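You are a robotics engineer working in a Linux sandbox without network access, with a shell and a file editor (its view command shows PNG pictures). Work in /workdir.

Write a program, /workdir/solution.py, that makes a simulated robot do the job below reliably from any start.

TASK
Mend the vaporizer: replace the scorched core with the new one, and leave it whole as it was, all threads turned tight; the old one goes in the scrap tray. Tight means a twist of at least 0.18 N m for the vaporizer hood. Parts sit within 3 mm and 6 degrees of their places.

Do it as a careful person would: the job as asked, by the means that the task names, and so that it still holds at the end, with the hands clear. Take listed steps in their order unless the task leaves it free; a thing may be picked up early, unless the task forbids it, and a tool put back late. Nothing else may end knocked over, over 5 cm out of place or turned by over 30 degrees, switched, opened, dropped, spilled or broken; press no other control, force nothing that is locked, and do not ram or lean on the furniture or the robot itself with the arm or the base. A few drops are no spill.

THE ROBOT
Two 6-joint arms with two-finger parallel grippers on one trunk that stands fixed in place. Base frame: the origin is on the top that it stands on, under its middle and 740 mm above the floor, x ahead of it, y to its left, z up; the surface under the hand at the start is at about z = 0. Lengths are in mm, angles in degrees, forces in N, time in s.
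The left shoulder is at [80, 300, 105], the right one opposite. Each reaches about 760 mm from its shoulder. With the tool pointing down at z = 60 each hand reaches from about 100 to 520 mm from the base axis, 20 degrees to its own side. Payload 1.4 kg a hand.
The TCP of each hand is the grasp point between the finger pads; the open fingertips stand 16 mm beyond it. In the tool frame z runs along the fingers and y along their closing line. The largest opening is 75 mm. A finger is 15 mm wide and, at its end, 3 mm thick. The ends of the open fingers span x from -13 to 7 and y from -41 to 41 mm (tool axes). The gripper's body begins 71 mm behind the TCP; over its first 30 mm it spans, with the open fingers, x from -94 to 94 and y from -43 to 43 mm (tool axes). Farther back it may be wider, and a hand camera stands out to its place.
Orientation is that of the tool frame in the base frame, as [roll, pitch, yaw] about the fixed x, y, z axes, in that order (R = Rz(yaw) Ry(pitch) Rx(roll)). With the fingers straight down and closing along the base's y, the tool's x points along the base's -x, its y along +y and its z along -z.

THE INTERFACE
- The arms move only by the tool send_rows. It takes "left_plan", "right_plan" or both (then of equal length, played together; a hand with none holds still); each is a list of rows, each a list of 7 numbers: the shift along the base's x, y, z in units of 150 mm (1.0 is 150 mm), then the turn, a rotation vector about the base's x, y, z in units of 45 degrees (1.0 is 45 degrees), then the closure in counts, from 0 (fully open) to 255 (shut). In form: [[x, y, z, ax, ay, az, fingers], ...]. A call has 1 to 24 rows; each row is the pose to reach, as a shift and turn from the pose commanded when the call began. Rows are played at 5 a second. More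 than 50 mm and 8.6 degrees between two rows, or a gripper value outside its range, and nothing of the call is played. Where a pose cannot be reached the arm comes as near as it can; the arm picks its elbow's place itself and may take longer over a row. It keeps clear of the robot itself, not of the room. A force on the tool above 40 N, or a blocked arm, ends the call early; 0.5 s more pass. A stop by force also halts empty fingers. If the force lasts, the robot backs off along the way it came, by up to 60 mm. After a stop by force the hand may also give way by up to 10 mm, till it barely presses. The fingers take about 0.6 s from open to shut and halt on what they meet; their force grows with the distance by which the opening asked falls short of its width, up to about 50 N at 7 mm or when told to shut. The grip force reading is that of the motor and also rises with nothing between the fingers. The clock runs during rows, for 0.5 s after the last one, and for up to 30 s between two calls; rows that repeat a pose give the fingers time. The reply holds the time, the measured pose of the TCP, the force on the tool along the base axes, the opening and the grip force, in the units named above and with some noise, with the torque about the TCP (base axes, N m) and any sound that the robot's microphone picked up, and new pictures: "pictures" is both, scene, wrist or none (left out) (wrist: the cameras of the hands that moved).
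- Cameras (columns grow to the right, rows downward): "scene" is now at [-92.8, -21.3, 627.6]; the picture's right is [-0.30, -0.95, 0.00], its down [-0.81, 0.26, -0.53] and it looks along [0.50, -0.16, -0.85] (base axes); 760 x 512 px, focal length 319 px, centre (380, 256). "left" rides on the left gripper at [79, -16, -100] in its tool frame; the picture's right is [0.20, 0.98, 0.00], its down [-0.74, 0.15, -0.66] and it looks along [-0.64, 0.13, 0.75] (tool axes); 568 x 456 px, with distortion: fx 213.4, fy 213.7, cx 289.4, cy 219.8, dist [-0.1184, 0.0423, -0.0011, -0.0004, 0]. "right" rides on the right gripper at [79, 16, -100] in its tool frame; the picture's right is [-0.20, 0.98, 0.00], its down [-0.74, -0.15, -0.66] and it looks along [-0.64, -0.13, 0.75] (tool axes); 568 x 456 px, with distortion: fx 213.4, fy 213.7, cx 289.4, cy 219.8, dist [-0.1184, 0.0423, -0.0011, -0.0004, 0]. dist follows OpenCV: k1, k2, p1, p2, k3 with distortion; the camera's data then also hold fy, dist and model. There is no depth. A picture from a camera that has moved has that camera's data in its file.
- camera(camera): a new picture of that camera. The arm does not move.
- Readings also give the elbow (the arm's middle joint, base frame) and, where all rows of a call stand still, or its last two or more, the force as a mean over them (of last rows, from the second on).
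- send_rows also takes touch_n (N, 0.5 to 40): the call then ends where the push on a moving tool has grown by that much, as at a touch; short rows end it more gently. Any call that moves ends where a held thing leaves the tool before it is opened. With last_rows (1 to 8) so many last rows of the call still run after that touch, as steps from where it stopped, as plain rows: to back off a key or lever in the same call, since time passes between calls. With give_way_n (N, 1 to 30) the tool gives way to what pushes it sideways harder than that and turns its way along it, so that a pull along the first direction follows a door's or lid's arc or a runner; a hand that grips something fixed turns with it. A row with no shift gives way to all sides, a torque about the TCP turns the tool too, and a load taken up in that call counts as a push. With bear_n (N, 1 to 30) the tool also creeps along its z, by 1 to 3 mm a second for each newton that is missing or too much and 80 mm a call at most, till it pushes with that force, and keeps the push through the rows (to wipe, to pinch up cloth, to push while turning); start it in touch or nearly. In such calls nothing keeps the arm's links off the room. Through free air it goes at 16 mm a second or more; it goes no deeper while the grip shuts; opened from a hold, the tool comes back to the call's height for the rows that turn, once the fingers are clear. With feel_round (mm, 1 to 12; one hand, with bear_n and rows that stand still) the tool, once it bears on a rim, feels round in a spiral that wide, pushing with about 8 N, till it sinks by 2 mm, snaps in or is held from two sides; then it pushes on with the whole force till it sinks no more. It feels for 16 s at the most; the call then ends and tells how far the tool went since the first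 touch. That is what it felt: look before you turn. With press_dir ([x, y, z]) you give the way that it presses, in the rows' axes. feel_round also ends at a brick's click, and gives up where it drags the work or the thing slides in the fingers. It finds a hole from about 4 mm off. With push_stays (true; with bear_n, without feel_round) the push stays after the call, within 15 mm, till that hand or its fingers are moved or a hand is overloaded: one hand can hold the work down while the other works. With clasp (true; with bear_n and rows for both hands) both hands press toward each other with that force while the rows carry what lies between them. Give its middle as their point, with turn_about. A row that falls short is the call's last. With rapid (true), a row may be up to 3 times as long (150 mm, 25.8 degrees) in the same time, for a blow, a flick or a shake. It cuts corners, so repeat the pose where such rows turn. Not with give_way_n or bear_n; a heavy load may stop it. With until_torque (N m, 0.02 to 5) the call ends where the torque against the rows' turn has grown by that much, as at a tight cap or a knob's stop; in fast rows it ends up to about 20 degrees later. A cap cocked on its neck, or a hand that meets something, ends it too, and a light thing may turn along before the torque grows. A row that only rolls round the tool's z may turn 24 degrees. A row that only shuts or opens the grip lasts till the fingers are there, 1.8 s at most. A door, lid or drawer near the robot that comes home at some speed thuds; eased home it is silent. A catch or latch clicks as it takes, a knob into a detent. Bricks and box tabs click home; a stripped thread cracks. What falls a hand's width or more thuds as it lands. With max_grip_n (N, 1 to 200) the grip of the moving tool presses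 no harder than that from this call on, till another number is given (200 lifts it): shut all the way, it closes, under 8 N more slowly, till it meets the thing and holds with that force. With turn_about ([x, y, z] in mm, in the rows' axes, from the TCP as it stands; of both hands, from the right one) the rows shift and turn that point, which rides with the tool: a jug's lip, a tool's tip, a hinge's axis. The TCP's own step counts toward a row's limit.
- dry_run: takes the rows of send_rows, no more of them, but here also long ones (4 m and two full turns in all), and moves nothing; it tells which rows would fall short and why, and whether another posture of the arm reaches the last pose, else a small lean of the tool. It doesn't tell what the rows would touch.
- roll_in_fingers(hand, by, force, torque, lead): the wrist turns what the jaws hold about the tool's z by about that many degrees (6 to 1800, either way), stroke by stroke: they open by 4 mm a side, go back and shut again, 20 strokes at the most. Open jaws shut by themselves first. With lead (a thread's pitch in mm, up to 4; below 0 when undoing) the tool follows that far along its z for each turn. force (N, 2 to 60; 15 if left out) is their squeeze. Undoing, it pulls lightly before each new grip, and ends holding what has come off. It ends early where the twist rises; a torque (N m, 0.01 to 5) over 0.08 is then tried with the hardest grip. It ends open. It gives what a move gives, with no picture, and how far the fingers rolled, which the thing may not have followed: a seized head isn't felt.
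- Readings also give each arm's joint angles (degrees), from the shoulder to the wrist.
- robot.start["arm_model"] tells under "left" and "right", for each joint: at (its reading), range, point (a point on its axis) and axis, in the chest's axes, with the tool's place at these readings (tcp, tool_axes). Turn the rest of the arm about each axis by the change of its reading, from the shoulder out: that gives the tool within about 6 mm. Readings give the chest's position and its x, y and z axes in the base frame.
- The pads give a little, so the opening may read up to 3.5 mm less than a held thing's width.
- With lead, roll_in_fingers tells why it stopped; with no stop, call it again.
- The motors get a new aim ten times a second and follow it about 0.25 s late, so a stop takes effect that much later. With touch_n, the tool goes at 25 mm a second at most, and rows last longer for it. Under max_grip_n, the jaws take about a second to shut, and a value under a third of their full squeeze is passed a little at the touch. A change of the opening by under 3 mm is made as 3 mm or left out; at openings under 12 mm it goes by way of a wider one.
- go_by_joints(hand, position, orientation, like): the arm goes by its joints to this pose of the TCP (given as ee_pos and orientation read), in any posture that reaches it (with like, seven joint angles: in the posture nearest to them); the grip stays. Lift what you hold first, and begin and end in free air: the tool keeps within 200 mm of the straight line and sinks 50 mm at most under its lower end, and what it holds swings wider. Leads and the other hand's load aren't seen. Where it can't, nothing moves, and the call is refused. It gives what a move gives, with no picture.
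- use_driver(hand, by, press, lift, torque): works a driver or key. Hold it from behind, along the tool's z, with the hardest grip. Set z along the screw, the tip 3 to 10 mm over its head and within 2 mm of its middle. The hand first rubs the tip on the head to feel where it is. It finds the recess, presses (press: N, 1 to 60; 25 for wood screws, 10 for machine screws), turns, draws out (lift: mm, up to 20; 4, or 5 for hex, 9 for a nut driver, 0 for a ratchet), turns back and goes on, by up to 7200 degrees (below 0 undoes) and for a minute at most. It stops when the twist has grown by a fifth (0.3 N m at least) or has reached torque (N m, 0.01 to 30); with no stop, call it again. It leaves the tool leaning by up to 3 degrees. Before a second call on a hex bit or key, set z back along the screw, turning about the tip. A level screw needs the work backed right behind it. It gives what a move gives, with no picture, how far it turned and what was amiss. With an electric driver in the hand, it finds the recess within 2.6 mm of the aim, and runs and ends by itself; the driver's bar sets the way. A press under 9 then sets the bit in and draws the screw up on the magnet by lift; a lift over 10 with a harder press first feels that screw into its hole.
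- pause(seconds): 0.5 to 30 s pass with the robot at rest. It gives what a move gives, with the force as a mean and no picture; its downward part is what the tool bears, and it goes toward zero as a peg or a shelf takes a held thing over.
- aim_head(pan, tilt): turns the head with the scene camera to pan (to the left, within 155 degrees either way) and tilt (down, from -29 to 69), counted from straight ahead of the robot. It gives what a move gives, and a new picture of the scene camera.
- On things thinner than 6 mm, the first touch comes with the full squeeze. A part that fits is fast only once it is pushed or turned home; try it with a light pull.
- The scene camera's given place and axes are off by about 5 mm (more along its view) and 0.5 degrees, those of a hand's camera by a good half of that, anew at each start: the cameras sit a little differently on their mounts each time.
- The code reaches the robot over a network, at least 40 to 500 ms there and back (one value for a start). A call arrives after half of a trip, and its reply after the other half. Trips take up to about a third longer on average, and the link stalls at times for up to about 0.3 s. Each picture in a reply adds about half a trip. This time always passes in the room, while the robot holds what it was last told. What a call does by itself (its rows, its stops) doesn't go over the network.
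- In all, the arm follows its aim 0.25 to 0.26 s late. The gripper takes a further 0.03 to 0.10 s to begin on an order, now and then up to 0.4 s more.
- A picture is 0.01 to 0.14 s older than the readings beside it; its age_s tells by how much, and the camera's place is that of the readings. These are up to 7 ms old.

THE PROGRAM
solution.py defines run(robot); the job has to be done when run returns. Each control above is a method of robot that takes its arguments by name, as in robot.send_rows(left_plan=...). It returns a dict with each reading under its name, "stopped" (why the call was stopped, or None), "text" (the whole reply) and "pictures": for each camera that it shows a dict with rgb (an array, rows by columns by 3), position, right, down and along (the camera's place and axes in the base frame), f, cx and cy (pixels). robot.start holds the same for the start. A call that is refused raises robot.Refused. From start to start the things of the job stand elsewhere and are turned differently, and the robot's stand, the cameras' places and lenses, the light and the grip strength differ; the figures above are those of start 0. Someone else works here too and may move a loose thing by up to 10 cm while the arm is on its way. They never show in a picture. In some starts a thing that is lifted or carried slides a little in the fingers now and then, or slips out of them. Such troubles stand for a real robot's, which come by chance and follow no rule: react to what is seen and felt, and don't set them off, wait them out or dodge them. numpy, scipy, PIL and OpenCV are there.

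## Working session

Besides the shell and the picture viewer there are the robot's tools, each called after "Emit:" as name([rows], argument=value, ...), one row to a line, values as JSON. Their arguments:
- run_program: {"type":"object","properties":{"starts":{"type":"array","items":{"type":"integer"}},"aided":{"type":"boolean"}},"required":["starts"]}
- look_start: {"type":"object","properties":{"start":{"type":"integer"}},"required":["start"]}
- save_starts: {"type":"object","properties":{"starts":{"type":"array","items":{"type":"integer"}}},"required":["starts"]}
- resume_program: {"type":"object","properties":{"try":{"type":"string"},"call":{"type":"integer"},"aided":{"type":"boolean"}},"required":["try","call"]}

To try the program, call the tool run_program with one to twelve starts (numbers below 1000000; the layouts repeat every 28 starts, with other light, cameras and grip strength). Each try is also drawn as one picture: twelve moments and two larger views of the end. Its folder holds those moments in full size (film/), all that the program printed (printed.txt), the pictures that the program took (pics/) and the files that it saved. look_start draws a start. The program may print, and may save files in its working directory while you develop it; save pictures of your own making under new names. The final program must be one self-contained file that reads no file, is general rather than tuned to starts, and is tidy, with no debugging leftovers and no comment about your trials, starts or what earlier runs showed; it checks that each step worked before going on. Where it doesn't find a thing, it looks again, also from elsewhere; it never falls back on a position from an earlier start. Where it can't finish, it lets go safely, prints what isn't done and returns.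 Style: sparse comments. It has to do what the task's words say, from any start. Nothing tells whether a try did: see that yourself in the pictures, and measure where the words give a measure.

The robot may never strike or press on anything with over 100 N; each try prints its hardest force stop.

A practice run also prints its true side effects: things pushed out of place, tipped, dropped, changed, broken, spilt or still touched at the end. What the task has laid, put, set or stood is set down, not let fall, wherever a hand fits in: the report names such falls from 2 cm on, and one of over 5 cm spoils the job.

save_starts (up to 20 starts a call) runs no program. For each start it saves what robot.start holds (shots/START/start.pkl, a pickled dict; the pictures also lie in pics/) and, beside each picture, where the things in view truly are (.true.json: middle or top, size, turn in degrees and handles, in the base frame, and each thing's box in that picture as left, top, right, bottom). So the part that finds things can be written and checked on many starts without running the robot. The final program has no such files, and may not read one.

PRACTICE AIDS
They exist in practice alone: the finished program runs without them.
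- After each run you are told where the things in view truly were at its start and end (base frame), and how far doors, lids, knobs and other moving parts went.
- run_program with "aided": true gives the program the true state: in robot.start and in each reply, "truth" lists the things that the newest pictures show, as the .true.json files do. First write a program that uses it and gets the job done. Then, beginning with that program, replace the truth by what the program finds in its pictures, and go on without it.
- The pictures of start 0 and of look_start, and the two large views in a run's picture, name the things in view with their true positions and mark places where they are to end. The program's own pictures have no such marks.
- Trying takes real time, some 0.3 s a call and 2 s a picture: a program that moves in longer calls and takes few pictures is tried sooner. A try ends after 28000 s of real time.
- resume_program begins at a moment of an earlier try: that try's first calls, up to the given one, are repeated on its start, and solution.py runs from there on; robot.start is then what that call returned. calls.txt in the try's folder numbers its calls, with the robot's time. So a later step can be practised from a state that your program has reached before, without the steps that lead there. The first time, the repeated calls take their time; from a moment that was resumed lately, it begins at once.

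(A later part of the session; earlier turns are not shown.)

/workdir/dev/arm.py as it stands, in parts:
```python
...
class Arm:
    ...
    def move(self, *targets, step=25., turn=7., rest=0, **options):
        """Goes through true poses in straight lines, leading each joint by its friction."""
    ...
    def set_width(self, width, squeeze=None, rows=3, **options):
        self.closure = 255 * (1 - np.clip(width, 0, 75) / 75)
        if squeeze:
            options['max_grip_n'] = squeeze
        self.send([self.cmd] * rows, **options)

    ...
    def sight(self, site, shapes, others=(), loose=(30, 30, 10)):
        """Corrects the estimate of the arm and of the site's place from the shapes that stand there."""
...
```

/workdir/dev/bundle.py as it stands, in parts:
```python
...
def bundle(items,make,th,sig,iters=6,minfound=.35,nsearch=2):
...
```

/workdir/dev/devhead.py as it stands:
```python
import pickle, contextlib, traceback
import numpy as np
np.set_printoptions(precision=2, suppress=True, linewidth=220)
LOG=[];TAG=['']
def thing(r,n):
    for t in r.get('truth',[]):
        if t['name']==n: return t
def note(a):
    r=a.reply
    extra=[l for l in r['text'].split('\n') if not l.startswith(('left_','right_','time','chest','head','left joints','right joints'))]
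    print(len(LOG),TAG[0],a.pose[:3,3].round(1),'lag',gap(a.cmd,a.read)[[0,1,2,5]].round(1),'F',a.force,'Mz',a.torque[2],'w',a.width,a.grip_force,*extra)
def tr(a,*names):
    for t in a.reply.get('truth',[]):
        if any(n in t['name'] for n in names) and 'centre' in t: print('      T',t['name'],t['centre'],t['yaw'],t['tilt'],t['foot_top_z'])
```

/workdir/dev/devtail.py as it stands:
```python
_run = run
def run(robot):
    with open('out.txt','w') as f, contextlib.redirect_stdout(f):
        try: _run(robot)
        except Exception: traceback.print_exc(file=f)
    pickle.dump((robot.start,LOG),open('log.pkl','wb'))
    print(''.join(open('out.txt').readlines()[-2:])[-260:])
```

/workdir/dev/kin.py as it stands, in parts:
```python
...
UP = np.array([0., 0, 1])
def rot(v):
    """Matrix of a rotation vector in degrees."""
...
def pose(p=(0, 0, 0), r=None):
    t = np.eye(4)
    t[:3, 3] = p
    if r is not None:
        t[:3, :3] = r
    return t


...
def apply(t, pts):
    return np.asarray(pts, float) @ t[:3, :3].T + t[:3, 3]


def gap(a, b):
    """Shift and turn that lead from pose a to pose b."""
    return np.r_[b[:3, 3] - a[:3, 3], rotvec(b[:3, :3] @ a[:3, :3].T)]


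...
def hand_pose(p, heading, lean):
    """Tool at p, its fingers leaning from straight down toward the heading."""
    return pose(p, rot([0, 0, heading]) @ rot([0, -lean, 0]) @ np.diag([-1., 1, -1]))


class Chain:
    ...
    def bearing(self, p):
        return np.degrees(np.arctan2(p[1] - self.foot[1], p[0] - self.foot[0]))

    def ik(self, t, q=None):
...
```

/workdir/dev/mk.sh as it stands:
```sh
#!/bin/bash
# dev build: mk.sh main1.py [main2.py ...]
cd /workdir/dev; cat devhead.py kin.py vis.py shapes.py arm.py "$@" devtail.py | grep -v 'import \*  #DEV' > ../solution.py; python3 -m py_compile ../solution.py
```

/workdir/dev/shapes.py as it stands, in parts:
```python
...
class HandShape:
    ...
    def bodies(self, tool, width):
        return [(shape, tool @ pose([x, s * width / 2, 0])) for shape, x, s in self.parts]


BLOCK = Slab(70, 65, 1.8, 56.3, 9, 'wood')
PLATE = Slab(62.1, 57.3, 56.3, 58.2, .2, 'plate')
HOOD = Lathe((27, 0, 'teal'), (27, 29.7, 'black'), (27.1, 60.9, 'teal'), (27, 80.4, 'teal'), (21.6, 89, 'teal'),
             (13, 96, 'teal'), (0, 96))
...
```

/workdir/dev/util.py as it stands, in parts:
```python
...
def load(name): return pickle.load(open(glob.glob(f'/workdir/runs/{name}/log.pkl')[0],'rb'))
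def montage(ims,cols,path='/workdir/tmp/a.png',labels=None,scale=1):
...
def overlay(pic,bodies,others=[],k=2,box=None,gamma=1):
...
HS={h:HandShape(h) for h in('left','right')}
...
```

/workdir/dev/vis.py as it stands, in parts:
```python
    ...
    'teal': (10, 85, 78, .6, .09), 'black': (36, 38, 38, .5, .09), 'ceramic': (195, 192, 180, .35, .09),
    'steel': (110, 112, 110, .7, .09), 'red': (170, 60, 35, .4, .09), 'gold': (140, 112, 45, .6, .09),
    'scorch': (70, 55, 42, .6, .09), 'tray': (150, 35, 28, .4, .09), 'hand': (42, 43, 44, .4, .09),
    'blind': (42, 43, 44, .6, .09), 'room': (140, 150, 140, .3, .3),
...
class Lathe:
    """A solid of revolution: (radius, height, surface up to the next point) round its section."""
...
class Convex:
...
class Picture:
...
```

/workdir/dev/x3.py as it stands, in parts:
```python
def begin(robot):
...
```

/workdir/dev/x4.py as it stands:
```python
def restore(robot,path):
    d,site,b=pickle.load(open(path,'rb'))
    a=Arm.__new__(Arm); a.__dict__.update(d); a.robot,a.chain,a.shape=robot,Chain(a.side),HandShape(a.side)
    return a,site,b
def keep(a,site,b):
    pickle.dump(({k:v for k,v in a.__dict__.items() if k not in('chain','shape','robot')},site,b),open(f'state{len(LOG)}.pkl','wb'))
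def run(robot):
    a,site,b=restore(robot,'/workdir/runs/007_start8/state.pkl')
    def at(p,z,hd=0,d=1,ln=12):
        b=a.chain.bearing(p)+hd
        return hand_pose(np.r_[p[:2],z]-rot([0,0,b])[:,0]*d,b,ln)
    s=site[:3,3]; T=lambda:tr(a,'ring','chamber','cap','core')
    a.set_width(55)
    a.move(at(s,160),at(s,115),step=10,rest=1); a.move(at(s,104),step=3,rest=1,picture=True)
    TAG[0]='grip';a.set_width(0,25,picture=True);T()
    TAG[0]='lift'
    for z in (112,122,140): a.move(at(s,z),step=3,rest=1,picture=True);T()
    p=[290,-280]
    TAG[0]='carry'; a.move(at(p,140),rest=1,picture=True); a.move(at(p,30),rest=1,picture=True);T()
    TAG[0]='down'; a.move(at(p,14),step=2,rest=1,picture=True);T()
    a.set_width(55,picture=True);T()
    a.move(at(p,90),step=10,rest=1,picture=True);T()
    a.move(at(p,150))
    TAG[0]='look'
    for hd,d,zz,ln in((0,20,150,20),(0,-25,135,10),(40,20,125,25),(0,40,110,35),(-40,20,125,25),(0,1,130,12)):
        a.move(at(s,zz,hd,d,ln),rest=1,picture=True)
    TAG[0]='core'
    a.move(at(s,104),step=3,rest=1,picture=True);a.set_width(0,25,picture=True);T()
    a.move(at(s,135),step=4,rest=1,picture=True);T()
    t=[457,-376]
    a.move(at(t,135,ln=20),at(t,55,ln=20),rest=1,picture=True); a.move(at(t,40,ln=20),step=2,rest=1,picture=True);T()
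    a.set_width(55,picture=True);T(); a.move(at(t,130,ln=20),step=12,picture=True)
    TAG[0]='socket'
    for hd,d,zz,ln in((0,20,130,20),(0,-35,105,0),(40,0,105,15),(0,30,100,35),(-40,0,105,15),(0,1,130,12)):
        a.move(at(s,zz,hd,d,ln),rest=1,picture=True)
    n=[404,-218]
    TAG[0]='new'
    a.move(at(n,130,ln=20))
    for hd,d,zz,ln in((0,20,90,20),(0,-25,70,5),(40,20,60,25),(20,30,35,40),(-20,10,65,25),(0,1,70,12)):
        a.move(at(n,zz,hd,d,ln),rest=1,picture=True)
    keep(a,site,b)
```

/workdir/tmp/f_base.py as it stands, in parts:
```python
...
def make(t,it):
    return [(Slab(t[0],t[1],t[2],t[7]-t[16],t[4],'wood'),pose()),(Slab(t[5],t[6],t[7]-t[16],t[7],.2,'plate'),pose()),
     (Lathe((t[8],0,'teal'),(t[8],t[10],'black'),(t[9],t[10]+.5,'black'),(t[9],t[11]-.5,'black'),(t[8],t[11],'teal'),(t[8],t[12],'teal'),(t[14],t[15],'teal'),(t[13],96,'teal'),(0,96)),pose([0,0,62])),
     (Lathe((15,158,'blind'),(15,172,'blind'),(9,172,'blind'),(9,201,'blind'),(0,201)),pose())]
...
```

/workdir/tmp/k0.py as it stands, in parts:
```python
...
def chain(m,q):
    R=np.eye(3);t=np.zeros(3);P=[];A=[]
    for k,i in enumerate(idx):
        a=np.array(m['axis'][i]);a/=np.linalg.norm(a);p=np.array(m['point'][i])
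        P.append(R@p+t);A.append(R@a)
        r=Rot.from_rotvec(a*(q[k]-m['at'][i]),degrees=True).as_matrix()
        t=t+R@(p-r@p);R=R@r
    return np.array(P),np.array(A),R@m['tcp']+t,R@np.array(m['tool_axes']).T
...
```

View /workdir/tmp/a.png

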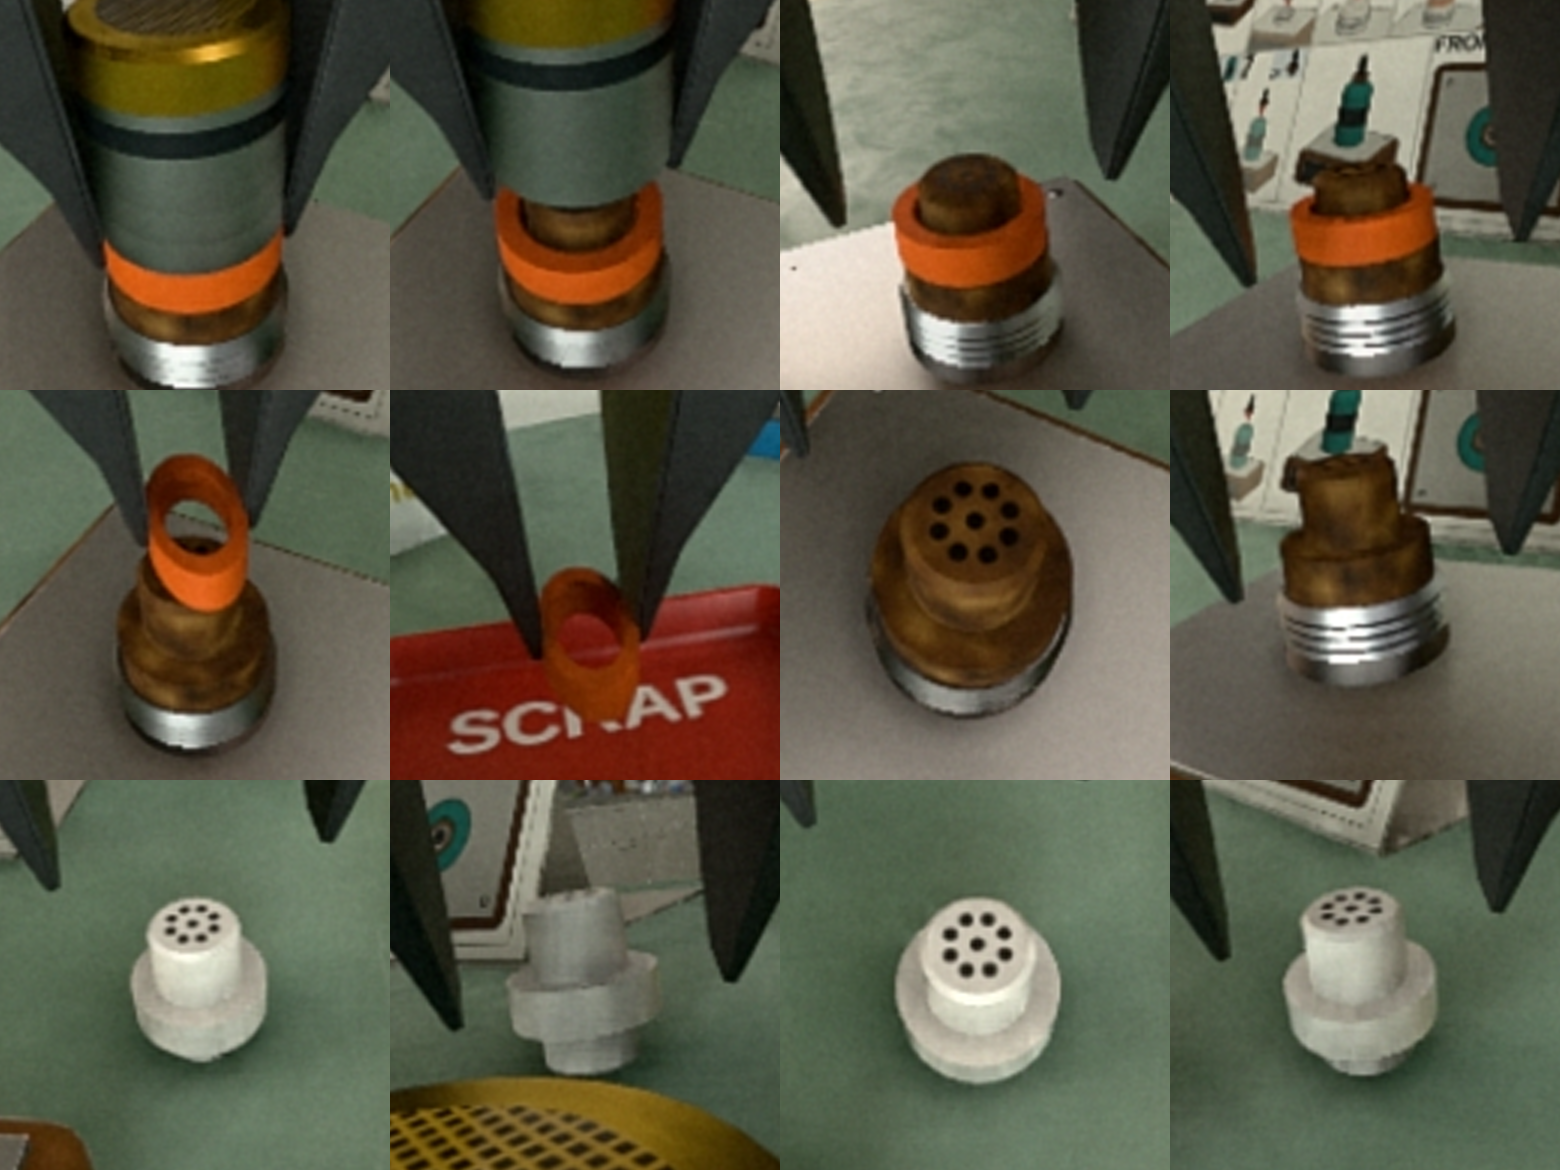

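```bash
cd /workdir && tail -3 runs/008_start8/calls.txt | cut -c1-200; cd dev && python3 - <<'E'
s=open('x4.py').read()
open('xlib.py','w').write(s[:s.index('def run')])
open('x5.py','w').write('''
def run(robot):
    a,site,b=restore(robot,'/workdir/runs/008_start8/state39.pkl')
    def at(p,z,hd=0,d=1,ln=12):
        b=a.chain.bearing(p)+hd
        return hand_pose(np.r_[p[:2],z]-rot([0,0,b])[:,0]*d,b,ln)
    s=site[:3,3]; T=lambda:tr(a,'scor','mouth')
    a.move(at([404,-218],140),at(s,140))
    TAG[0]='core'
    a.move(at(s,104),step=3,rest=1,picture=True);a.set_width(0,25,picture=True);T()
    a.move(at(s,135),step=4,rest=1,picture=True);T()
    t=[420,-300]
    a.move(at(t,135,ln=12),at(t,55,ln=12),rest=1,picture=True); a.move(at(t,36,ln=12),step=2,rest=1,picture=True);T()
    a.set_width(55,picture=True);T(); a.move(at(t,130,ln=20),step=12,picture=True)
    TAG[0]='socket'
    for hd,d,zz,ln in((0,20,130,20),(0,-35,95,0),(0,-55,95,-10),(40,0,95,15),(0,30,90,35),(-40,0,95,15),(0,-20,85,15),(0,1,130,12)):
        a.move(at(s,zz,hd,d,ln),rest=1,picture=True)
    keep(a,site,b)
    TAG[0]='mouth'
    h=[301,-385]
    a.move(at(s,190,ln=20),at(h,190,ln=20))
    for hd,d,zz,ln in((0,10,170,20),(0,-25,165,10),(40,10,150,30),(0,10,140,45),(-30,10,150,25),(0,4,160,30)):
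        a.move(at(h,zz,hd,d,ln),rest=1,picture=True)
    a.move(at(h,132,0,4,30),step=4,rest=1,picture=True);a.set_width(0,25,picture=True);T()
    for z in(145,160,180): a.move(at(h,z,0,4,30),step=4,rest=1,picture=True);T()
    m=[380,-460]
    a.move(at(m,170,0,4,30),at(m,60,0,4,30),picture=True);a.move(at(m,44,0,4,30),step=2,rest=1,picture=True);T()
    a.set_width(55,picture=True);T()
    a.move(at(m,90,0,4,30),step=8,picture=True)
    for hd,d,zz,ln in((0,-10,80,10),(-40,0,75,25),(-60,0,75,35),(0,0,100,15),(0,0,150,20)):
        a.move(at(m,zz,hd,d,ln),rest=1,picture=True)
    TAG[0]='hood'
    for hd,d,zz,ln in((0,-10,150,15),(0,-45,120,0),(30,0,120,20),(0,10,110,40),(0,0,150,20)):
        a.move(at(h,zz,hd,d,ln),rest=1,picture=True)
    keep(a,site,b)
''')
E
./mk.sh xlib.py x5.py
```

```text
127 286.4 s send_rows
128 288.6 s send_rows
129 290.2 s send_rows
```

Emit:
resume_program(try="008_start8", call=129, aided=true)

```text
start 8: the program ran to its end; ended at 388 s after 44 calls; force stops 0; side effects: none; picture: runs/009_start8/film.png
truly, at the start (base frame, mm): desk vaporizer middle [281.0, -132.0, 38.0], turned -93.0 degrees; new core middle [404.0, -218.0, 20.0], turned -66.0 degrees; mouthpiece middle [281.0, -132.0, 173.0], turned -93.0 degrees; vaporizer hood middle [281.0, -132.0, 110.0], turned -93.0 degrees; scrap tray inside top [457.0, -376.0, 4.0], turned -104.0 degrees; scrap tray middle [457.0, -376.0, 11.0], turned -104.0 degrees; tissue box middle [670.0, -330.0, 63.0], turned -71.0 degrees; leaflet middle [610.0, 51.0, 133.0], turned -97.0 degrees; vape box middle [670.0, -540.0, 11.0], turned -56.0 degrees
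truly, at the end (base frame, mm): desk vaporizer middle [281.0, -133.0, 38.0], turned -93.0 degrees; new core middle [402.0, -217.0, 20.0], turned -67.0 degrees; seal ring middle [461.0, -375.0, 9.0], turned -146.0 degrees; herb chamber middle [284.0, -273.0, 17.0], turned -124.0 degrees; screen cap middle [283.0, -273.0, 36.0], turned -120.0 degrees; mouthpiece middle [382.0, -458.0, 27.0], turned -83.0 degrees; vaporizer hood middle [301.0, -385.0, 48.0], turned -77.0 degrees; scorched core middle [402.0, -255.0, 19.0], turned 127.0 degrees; scrap tray inside top [457.0, -376.0, 4.0], turned -104.0 degrees; scrap tray middle [457.0, -376.0, 11.0], turned -104.0 degrees; leaflet middle [610.0, 51.0, 133.0], turned -97.0 degrees; tissue box middle [670.0, -330.0, 63.0], turned -71.0 degrees; vape box middle [670.0, -540.0, 11.0], turned -56.0 degrees
43 hood [ 292.2 -382.9  110.3] lag [ 1.1 -0.4  0.9  0.1] F [ 0.7 -1.2  1.5] Mz 0.02 w 55.2 0.0
44 hood [ 302.2 -383.   150.2] lag [ 0.2  2.5 -0.9 -0.1] F [-2.1  0.8 -1.9] Mz 0.02 w 55.2 0.0
```

```bash
cd /workdir && grep -v "T new" runs/009_start8/out.txt | grep -v "socket\| hood" | cut -c1-150; python3 -c "
import sys;sys.path.insert(0,'dev')
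from util import *
s,L=load('009_start8')
ims=[]
S=[281,-132,70]
for i,c in ((4,[281,-132,90]),(10,S),(11,S),(13,S),(8,[410,-280,20]),(21,[301,-385,110]),(28,[301,-385,130]),(36,[382,-458,27]),(41,[301,-385,96]),(43,[301,-385,76]),(19,[301,-385,120]),(15,S)):
    l=L[i-1]
    p=Picture(l['r']['pictures']['right']);p.pose=l['pose']@l['mount']
    ims.append(overlay(p,[],k=3,box=(c,65)))
montage(ims,4)
"
```

```text
1  [ 282.  -132.   137.6] lag [ 1.7  1.2 -2.1 -0.1] F [2.8 2.4 1.3] Mz -0.03 w 55.5 0.1
2 core [ 279.2 -131.3  103.7] lag [-0.3  0.8  0.  -0.3] F [2.  0.9 0.6] Mz 0.03 w 55.5 0.1
3 core [ 279.  -131.5  103.1] lag [-0.2  0.3 -0.5 -0.3] F [1.6 1.8 0.1] Mz -0.01 w 35.1 21.7
      T scorched core [282.0, -132.0, 85.0] -87.0 0 [64.0, 105.0]
4 core [ 278.8 -131.7  112.6] lag [0. 0. 0. 0.] F [-0.8 -0.1 -0.9] Mz -0.03 w 22.5 23.5 stopped in row 3 (right hand): the held thing left the tool; t
      T scorched core [282.0, -132.0, 85.0] -87.0 0 [64.0, 105.0]
5 core [ 350.2 -219.1  124.6] lag [0. 0. 0. 0.] F [0.4 0.2 0.4] Mz -0.05 w 0.0 0.1 stopped in row 5 (right hand): the held thing left the tool; the co
6 core [ 373.6 -247.7   93.7] lag [-0.1  0.8  2.9  0.3] F [ 0.3 -0.5  0.5] Mz 0.02 w 0.0 0.1
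7 core [ 396.7 -275.    63.2] lag [-0.8  1.4  2.3  0.4] F [-1.1 -0.9  0.1] Mz -0.01 w 0.0 0.0
8 core [ 419.6 -300.4   37.4] lag [-3.3  1.4  1.1  0.2] F [-1.5 -0.2 -0.5] Mz -0.03 w 0.0 0.0
      T scorched core [402.0, -255.0, 19.0] 127.0 90 [-7.0, 45.0]
9 core [ 421.1 -300.6   37.5] lag [-1.8  1.2  1.2  0. ] F [-1.1  0.7 -0.6] Mz -0.02 w 54.6 0.0
      T scorched core [402.0, -255.0, 19.0] 127.0 90 [-7.0, 45.0]
10 core [ 418.3 -301.   130.9] lag [-1.6  0.3 -3.5 -0.1] F [ 3.2 -0.1  0.5] Mz 0.0 w 54.6 0.1
19 mouth [ 297.8 -385.4  188.2] lag [-5.4  0.8 -3.3  0.4] F [-0.6  0.7 -0.7] Mz 0.1 w 54.6 0.1
20 mouth [ 290.5 -381.2  169.7] lag [-1.1 -0.2  0.1 -0. ] F [ 0.6 -0.7  2.7] Mz -0.01 w 54.6 0.0
21 mouth [ 324.7 -393.5  166.1] lag [-1.1 -0.6  0.4 -0.4] F [-2.2 -0.2 -1.5] Mz -0.03 w 54.6 0.0
22 mouth [ 290.7 -388.7  149.9] lag [-0.9 -0.4  0.1 -0.2] F [ 1.3 -0.6  0.5] Mz 0.01 w 54.6 0.1
23 mouth [ 291.4 -382.7  141.8] lag [ 0.3 -0.2  2.3  0.3] F [ 0.3 -1.7  1.8] Mz 0.03 w 54.6 0.1
24 mouth [ 295.1 -377.7  150.5] lag [-0.6 -0.2 -0.7  0.1] F [-1.9 -0.2 -2.6] Mz 0.01 w 54.6 0.1
25 mouth [ 296.6 -382.1  160.6] lag [-0.8  0.7  1.  -0.3] F [2.7 0.  1.5] Mz -0.06 w 54.6 0.2
26 mouth [ 296.3 -383.7  133.3] lag [-0.7  0.2  1.7 -0.1] F [1.1 1.  0.9] Mz 0.0 w 54.6 0.1
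27 mouth [ 295.9 -384.1  131.6] lag [-1.1 -0.3  0.  -0.1] F [-0.2 -0.1 -0.3] Mz 0.0 w 15.0 22.0
      T mouthpiece [301.0, -384.0, 111.0] -75.0 2 [84.0, 139.0]
      T scorched core [402.0, -255.0, 19.0] 127.0 90 [-7.0, 45.0]
28 mouth [ 297.7 -384.7  144.4] lag [-0.3  0.  -1.9  0.3] F [-1.8 -0.6 -1.8] Mz 0.02 w 15.0 22.7
      T mouthpiece [303.0, -384.0, 124.0] -75.0 2 [97.0, 152.0]
      T scorched core [402.0, -255.0, 19.0] 127.0 90 [-7.0, 45.0]
29 mouth [ 297.1 -382.9  159.5] lag [-1.6 -0.4 -1.8 -0.1] F [-1.3 -0.7 -0.5] Mz 0.01 w 15.0 22.8
      T mouthpiece [302.0, -383.0, 139.0] -75.0 1 [112.0, 167.0]
      T scorched core [402.0, -255.0, 19.0] 127.0 90 [-7.0, 45.0]
30 mouth [ 297.3 -383.3  180.1] lag [-1.   0.3 -1.1 -0.4] F [-0.8  1.1 -2.7] Mz -0.01 w 15.0 22.0
      T mouthpiece [303.0, -383.0, 160.0] -75.0 1 [132.0, 187.0]
      T scorched core [402.0, -255.0, 19.0] 127.0 90 [-7.0, 45.0]
31 mouth [ 376.  -459.4   61.8] lag [ 0.9 -0.6  5.5  0.2] F [-2.   0.4  0.5] Mz 0.08 w 15.0 22.3
32 mouth [ 375.6 -458.7   48. ] lag [-0.  -1.3  7.6 -0.4] F [-0.1 -1.8  3.7] Mz 0.04 w 15.0 22.4
33 mouth [ 375.6 -457.6   46.9] lag [-0.  -0.2  6.5 -0.1] F [-1.4  0.9  2.2] Mz -0.05 w 55.2 0.0
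34 mouth [ 376.9 -457.9   88.3] lag [-0.9  1.  -6.1 -0.1] F [ 0.  -0.1 -2.7] Mz -0.02 w 55.2 0.0
35 mouth [ 389.2 -463.2   80.4] lag [-1.1  1.1  0.2 -0. ] F [-3.5  2.7 -2.4] Mz 0.03 w 55.2 0.0
36 mouth [ 379.5 -460.9   73.8] lag [-0.1 -0.6 -1.4  0.3] F [ 1.9 -1.6  0.2] Mz 0.06 w 55.2 0.1
37 mouth [ 380.3 -458.7   75.6] lag [-1.5  1.3 -0.   0.3] F [-2.5 -0.4 -0.7] Mz 0.0 w 55.2 0.0
38 mouth [ 381.2 -458.9  101.5] lag [-0.4  0.6  1.2 -0.3] F [-2.   0.3 -1. ] Mz -0.03 w 55.2 0.1
39 mouth [ 381.2 -460.5  149.4] lag [ 1.   0.5 -4.9 -0.3] F [-0.5  0.7 -1.4] Mz -0.01 w 55.2 0.1Traceback (most recent call last):
  File "<string>", line 9, in <module>
    p=Picture(l['r']['pictures']['right']);p.pose=l['pose']@l['mount']
              ~~~~~~~~~~~~~~~~~~^^^^^^^^^
KeyError: 'right'
```

View /workdir/tmp/a.png

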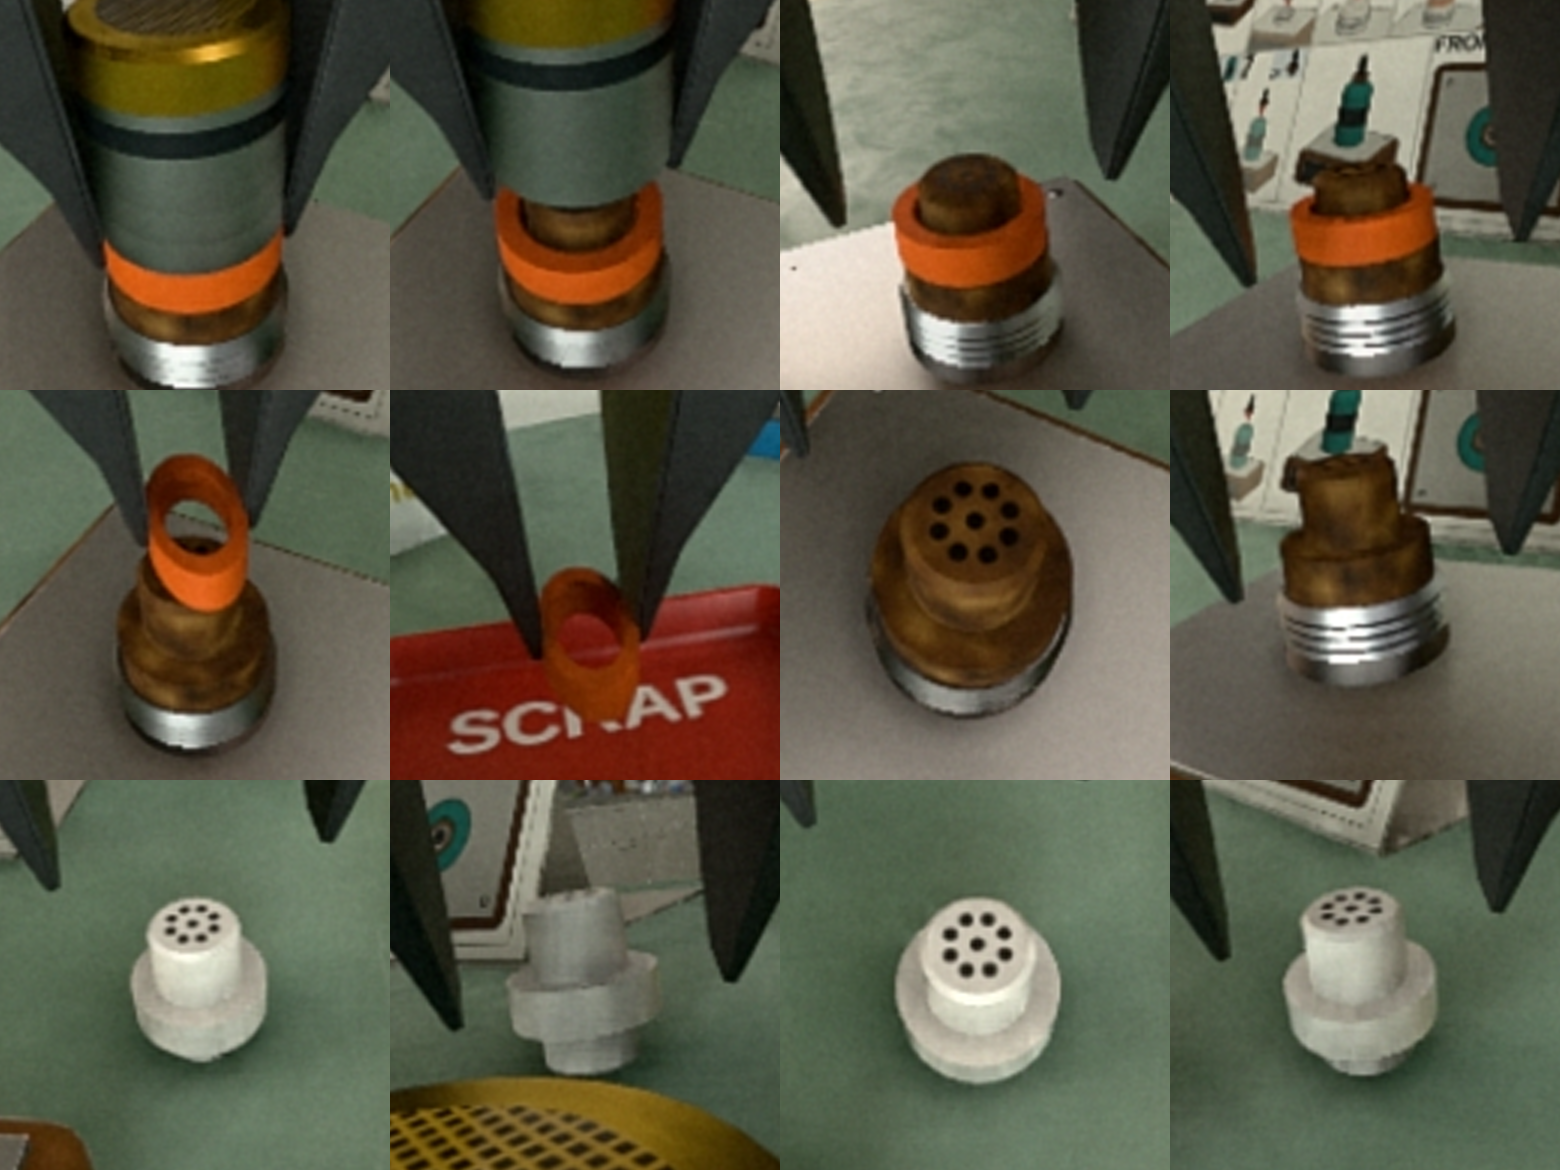

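```bash
cd /workdir && grep "stopped" runs/009_start8/out.txt | cut -c90-500; python3 -c "
import sys;sys.path.insert(0,'dev')
from util import *
s,L=load('009_start8')
print(L[3]['r']['stopped'])
ims=[]
S=[281,-132,70]
for i,c in ((11,S),(13,S),(15,S),(10,[402,-245,20]),(23,[301,-385,110]),(30,[301,-385,140]),(37,[382,-458,27]),(41,[301,-385,96])):
    l=L[i-1]
    p=Picture(l['r']['pictures']['right']);p.pose=l['pose']@l['mount']
    ims.append(overlay(p,[],k=3,box=(c,65)))
montage(ims,4)
"
```

```text
topped in row 3 (right hand): the held thing left the tool; the commanded pose is now the measured one
d in row 5 (right hand): the held thing left the tool; the commanded pose is now the measured one
stopped in row 3 (right hand): the held thing left the tool; the commanded pose is now the measured one
```

View /workdir/tmp/a.png

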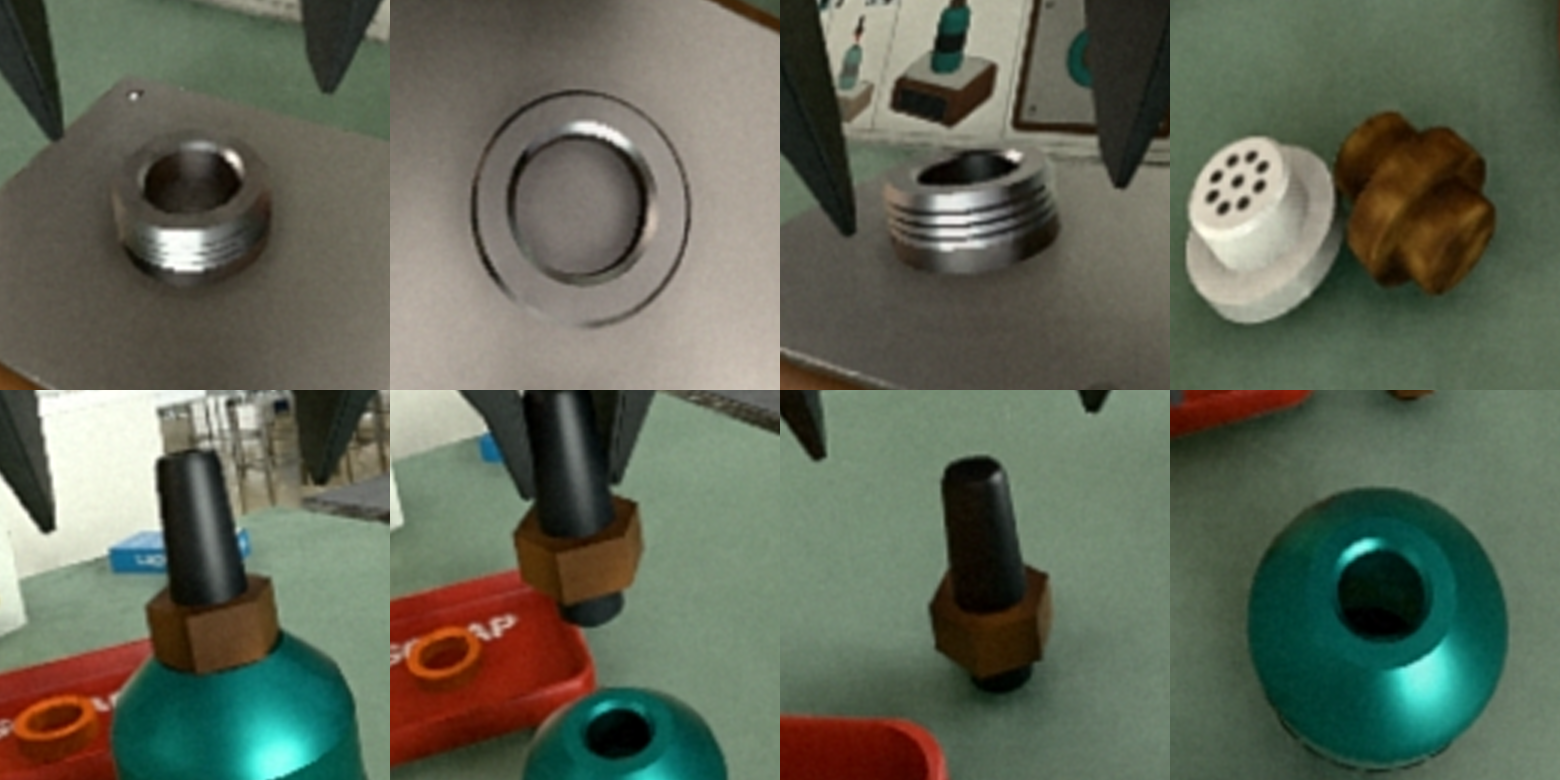

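```bash
cd /workdir && sed -i "s/'red': (170, 60, 35, .4, .09), 'gold': (140, 112, 45, .6, .09)/'red': (190, 75, 20, .4, .09), 'gold': (125, 95, 15, .6, .09)/; s/'scorch': (70, 55, 42, .6, .09)/'scorch': (72, 50, 20, .6, .09)/" dev/vis.py && cat > tmp/f_parts.py <<'E'
import sys;sys.path.insert(0,'dev')
from bundle import *
def items_of(run,idx,T0,pivot=(0,0,80),spread=[2,2,2,.6,.6,.6]):
    s,L=load(run);out=[]
    for i in idx:
        l=L[i-1];r=l['r']
        if not r.get('pictures'): continue
        p=Picture(r['pictures']['right']);p.pose=l['pose']@l['mount']
        out.append(dict(pic=p,others=HS['right'].bodies(l['pose'],r['right_width']),T0=T0,pivot=np.array(pivot,float),spread=spread))
    return out
B=pose([281,-132.3,0],rot([0,0,-93]));base=[(BLOCK,pose()),(PLATE,pose())]
ims=[]
def show(items,make,th,c,k=(0,1)):
    for j in k:
        it=items[j];ims.append(overlay(it['pic'],[(s,it['T']@t) for s,t in make(th,it)],it['others'],k=3.5,gamma=.8,box=(apply(it['T'],c),55)))
def core(t,c): return Lathe((0,0,c),(t[0]-t[1],0,c),(t[0],t[2],c),(t[0],t[3],c),(t[4],t[3],c),(t[4],t[5],c),(t[6],t[5],c),(t[6],t[9]-t[7],c),(t[6]-t[8],t[9],c),(0,t[9]))
c0=[11.5,1.5,2,12,18.5,23,11.5,2,1.5,41]
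print('new core');mk=lambda t,it:[(core(t,'ceramic'),pose())]
I=items_of('008_start8',range(34,40),pose([404,-218,0]),(0,0,20),[2,2,1,.3,.3,0]);th=bundle(I,mk,c0,[1,1,1,1,.1,1,1,1,1,.1],iters=8);show(I,mk,th,[0,0,20],(3,2))
def boss(t): return Lathe((t[0],58.2,'steel'),(t[0],t[5]-t[1],'steel'),(t[0]-t[2],t[5],'steel'),(t[3]+t[4],t[5],'steel'),(t[3],t[5]-t[6],'steel'),(t[3],t[7],'steel'),(0,t[7]))
print('boss');mk=lambda t,it:base+[(boss(t),pose())]
I=items_of('009_start8',range(11,19),B);tb=bundle(I,mk,[21,1,1,12.5,1.5,76,1.5,62],[1]*7+[3],iters=8,minfound=.2);show(I,mk,tb,[0,0,70],(1,4))
print('old');mk=lambda t,it:base+[(boss(tb),pose()),(core(t,'scorch'),pose([t[10],t[11],64]))]
I=items_of('008_start8',range(27,33),B);tc=bundle(I,mk,c0+[0,0],1,iters=8,minfound=.2);show(I,mk,tc,[0,0,85],(3,))
def ring(t): return Lathe((t[0],0,'red'),(t[1],0,'red'),(t[1],t[2],'red'),(t[0]+t[3],t[2],'red'),(t[0],t[2]-t[4],'red'),(t[0],0))
print('ring');mk=lambda t,it:base+[(boss(tb),pose()),(core(tc,'scorch'),pose([t[7],t[8],64])),(ring(t),pose([t[5],t[6],87]))]
I=items_of('008_start8',range(14,20),B);tr=bundle(I,mk,[12.5,18.5,10,1.5,1.5,1,0,.5,0],1,iters=8,minfound=.2);show(I,mk,tr,[0,0,90],(1,))
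def ch(t): return Lathe((0,0,'steel'),(t[0],0,'steel'),(t[0],t[1],'black'),(t[0],t[2],'steel'),(t[0],t[3],'steel'),(0,t[3]))
def cap(t): return Lathe((t[4],t[3],'gold'),(t[4],t[5]-t[6],'gold'),(t[4]-t[7],t[5],'gold'),(0,t[5]))
print('stack');mk=lambda t,it:base+[(boss(tb),pose()),(core(tc,'scorch'),pose([.7,-.5,64])),(ring(tr),pose([t[8],t[9],87])),(ch(t),pose([t[8],t[9],97])),(cap(t),pose([t[10],t[11],97]))]
I=items_of('007_start8',range(80,91),B);ts=bundle(I,mk,[18.5,26,31,34,18.5,44,1.5,1.5,1.5,-1,1.5,-1],1,iters=8,minfound=.2);show(I,mk,ts,[0,0,115],(6,))
hexa=lambda r,a,b:Convex([[r*np.cos(x),r*np.sin(x),z] for x in np.radians(np.arange(0,360,60)) for z in(a,b)],'wood')
print('mouth');mk=lambda t,it:[(Lathe((0,0,'black'),(t[0]-1,0,'black'),(t[0],1,'black'),(t[0],12)),pose()),(hexa(t[1],t[2],t[3]),pose()),(Lathe((t[4],t[3],'black'),(t[5],54,'black'),(0,54)),pose())]
I=items_of('009_start8',range(33,40),pose([382,-458,0],rot([0,0,-83])),(0,0,20),[3,3,1,.3,.3,5])+items_of('009_start8',range(20,27),pose([301,-385,84],rot([0,0,-77])),(0,0,20),[3,3,1,.3,.3,5])
for it in I[7:]: it['others']+=[(HOOD,pose([300,-385,0]))]
tm=bundle(I,mk,[7,14,12,26,8,6],[1,.1,1,1,1,1],iters=8,minfound=.2);show(I,mk,tm,[0,0,25],(4,))
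montage(ims,4)
E
time python3 tmp/f_parts.py
```

```text
new core
0 found [0.74 0.8  0.91 0.93] rms 0.45 [11.93  1.02  1.45 11.55 18.49 22.76 11.75  1.92  1.28 40.97]
6 found [0.74 0.83 0.94 0.96] rms 0.31 [11.98  1.    1.09 11.6  18.49 22.8  11.81  1.87  1.25 40.97]
7 found [0.74 0.83 0.93 0.96] rms 0.31 [11.98  1.    1.09 11.6  18.49 22.8  11.81  1.87  1.25 40.97]
sd [0.32 0.41 0.44 0.27 0.07 0.2  0.08 0.21 0.13 0.1 ]
boss
0 found [0.72 0.77 0.83 0.89] rms 0.45 [21.04  1.42  1.24 12.67  1.54 76.23  1.64 61.73]
6 found [0.73 0.78 0.84 0.9 ] rms 0.37 [21.2   2.93  1.54 12.79  1.46 76.24  1.72 60.87]
7 found [0.73 0.78 0.84 0.9 ] rms 0.37 [21.2   2.94  1.54 12.79  1.46 76.24  1.72 60.74]
sd [0.05 0.16 0.07 0.08 0.1  0.11 0.17 0.32]
old
0 found [0.68 0.73 0.8  0.82] rms 0.51 [11.5   1.5   2.   11.65 18.59 23.   11.78  2.05  1.42 41.21  0.24  0.09]
6 found [0.73 0.78 0.85 0.89] rms 0.39 [11.5   1.5   2.   10.79 18.63 23.06 12.13  1.86  1.46 41.34  0.33  0.09]
7 found [0.73 0.78 0.85 0.89] rms 0.39 [11.5   1.5   2.   10.75 18.63 23.06 12.13  1.87  1.45 41.34  0.33  0.1 ]
sd [1.   1.   1.   0.39 0.07 0.17 0.06 0.19 0.12 0.17 0.12 0.15]
ring
0 found [0.69 0.69 0.77 0.83] rms 0.49 [12.59 18.62 10.28  1.3   1.74  0.91 -0.58  0.77 -0.29]
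6 found [0.73 0.74 0.81 0.86] rms 0.38 [13.3  18.68 10.19  0.35  0.43  0.48 -0.9   0.64 -0.4 ]
7 found [0.74 0.74 0.81 0.87] rms 0.38 [13.38 18.67 10.19  0.28  0.33  0.48 -0.92  0.64 -0.45]
sd [0.17 0.07 0.14 0.21 0.26 0.11 0.09 0.11 0.11]
stack
0 found [0.75 0.76 0.8  0.85] rms 0.44 [18.57 26.21 31.09 34.16 18.49 44.32  1.49  1.43  1.39 -0.74  1.51 -1.38]
6 found [0.75 0.76 0.8  0.86] rms 0.41 [18.74 26.3  31.18 34.26 18.5  44.44  1.5   1.41  1.28 -0.46  1.41 -1.26]
7 found [0.75 0.76 0.81 0.86] rms 0.41 [18.74 26.31 31.18 34.27 18.5  44.45  1.52  1.42  1.28 -0.45  1.42 -1.25]
sd [0.05 0.1  0.1  0.08 0.07 0.11 0.14 0.12 0.06 0.06 0.1  0.12]
mouth
0 found [0.01 0.35 0.44 0.54] rms 0.55 [ 7.01 14.03 12.19 25.59  8.06  6.07]
6 found [0.01 0.42 0.52 0.58] rms 0.53 [ 6.55 14.01 11.77 24.61  8.08  6.38]
7 found [0.01 0.42 0.53 0.57] rms 0.53 [ 6.5  14.   11.74 24.58  8.08  6.39]
sd [0.32 0.08 0.31 0.23 0.09 0.1 ]
real	0m11.840s
user	0m21.084s
sys	0m0.424s
```

View /workdir/tmp/a.png

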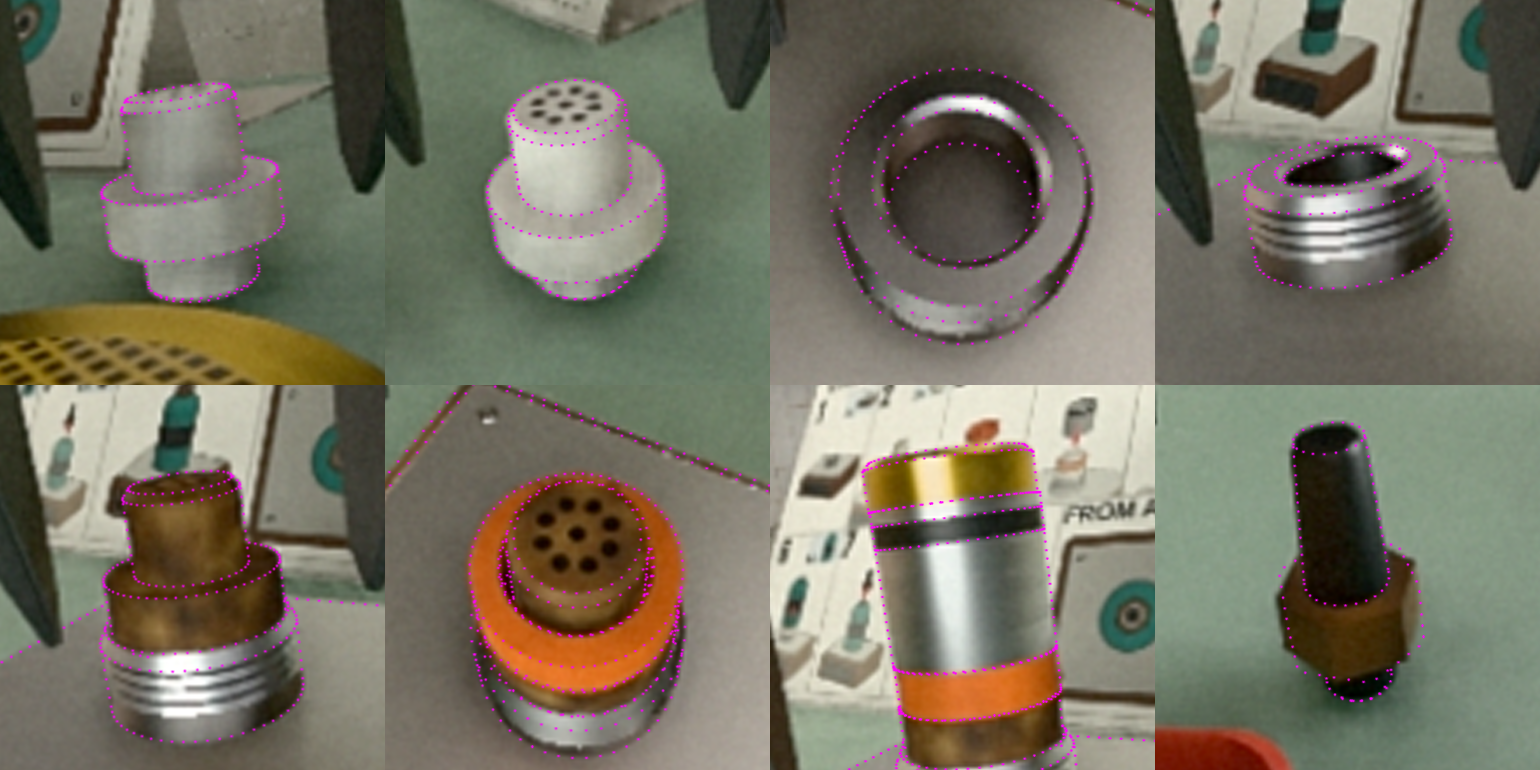

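```bash
cd /workdir
cd dev && python3 - <<'E'
s=open('x3.py').read()
open('x6.py','w').write(s[:s.index('def run')]+'''
def run(robot):
    a,site,b,whole=begin(robot)
    at=lambda hd,z: hand_pose(site[:3,3]-rot([0,0,b+hd])[:,0]*3+UP*z,b+hd,20)
    z=139
    a.move(at(0,z),step=10,rest=1,picture=True); site=a.sight(site,whole)
    a.set_width(0,45)
    def go(h,pic=True):
        a.move(at(h,z),rest=5,picture=pic)
        q=a.chain.ik(a.cmd,a.q); v=thing(a.reply,'desk vaporizer');hd=thing(a.reply,'vaporizer hood')
        print('  >>',h,'at',round(gap(at(0,z),a.pose)[5],1),'lagq',q-a.q,'M',a.torque,'F',a.force,*((v['centre'][:2],v['yaw'],hd['yaw'],hd['foot_top_z']) if v and hd else ()))
    for h in [1,2,3,4,6,8,12,16,24,32,45,32,24,20,16,12,10,8,6,4,2,0,-2,-4,-6,-8,-10,-13,-16,-20,-25,-30,-28,-26,-24,-22,-20,-16,-12,-6,0,10,20]: go(h)
    a.set_width(70)
''')
E
./mk.sh x6.py
```

```text
(no output)
```

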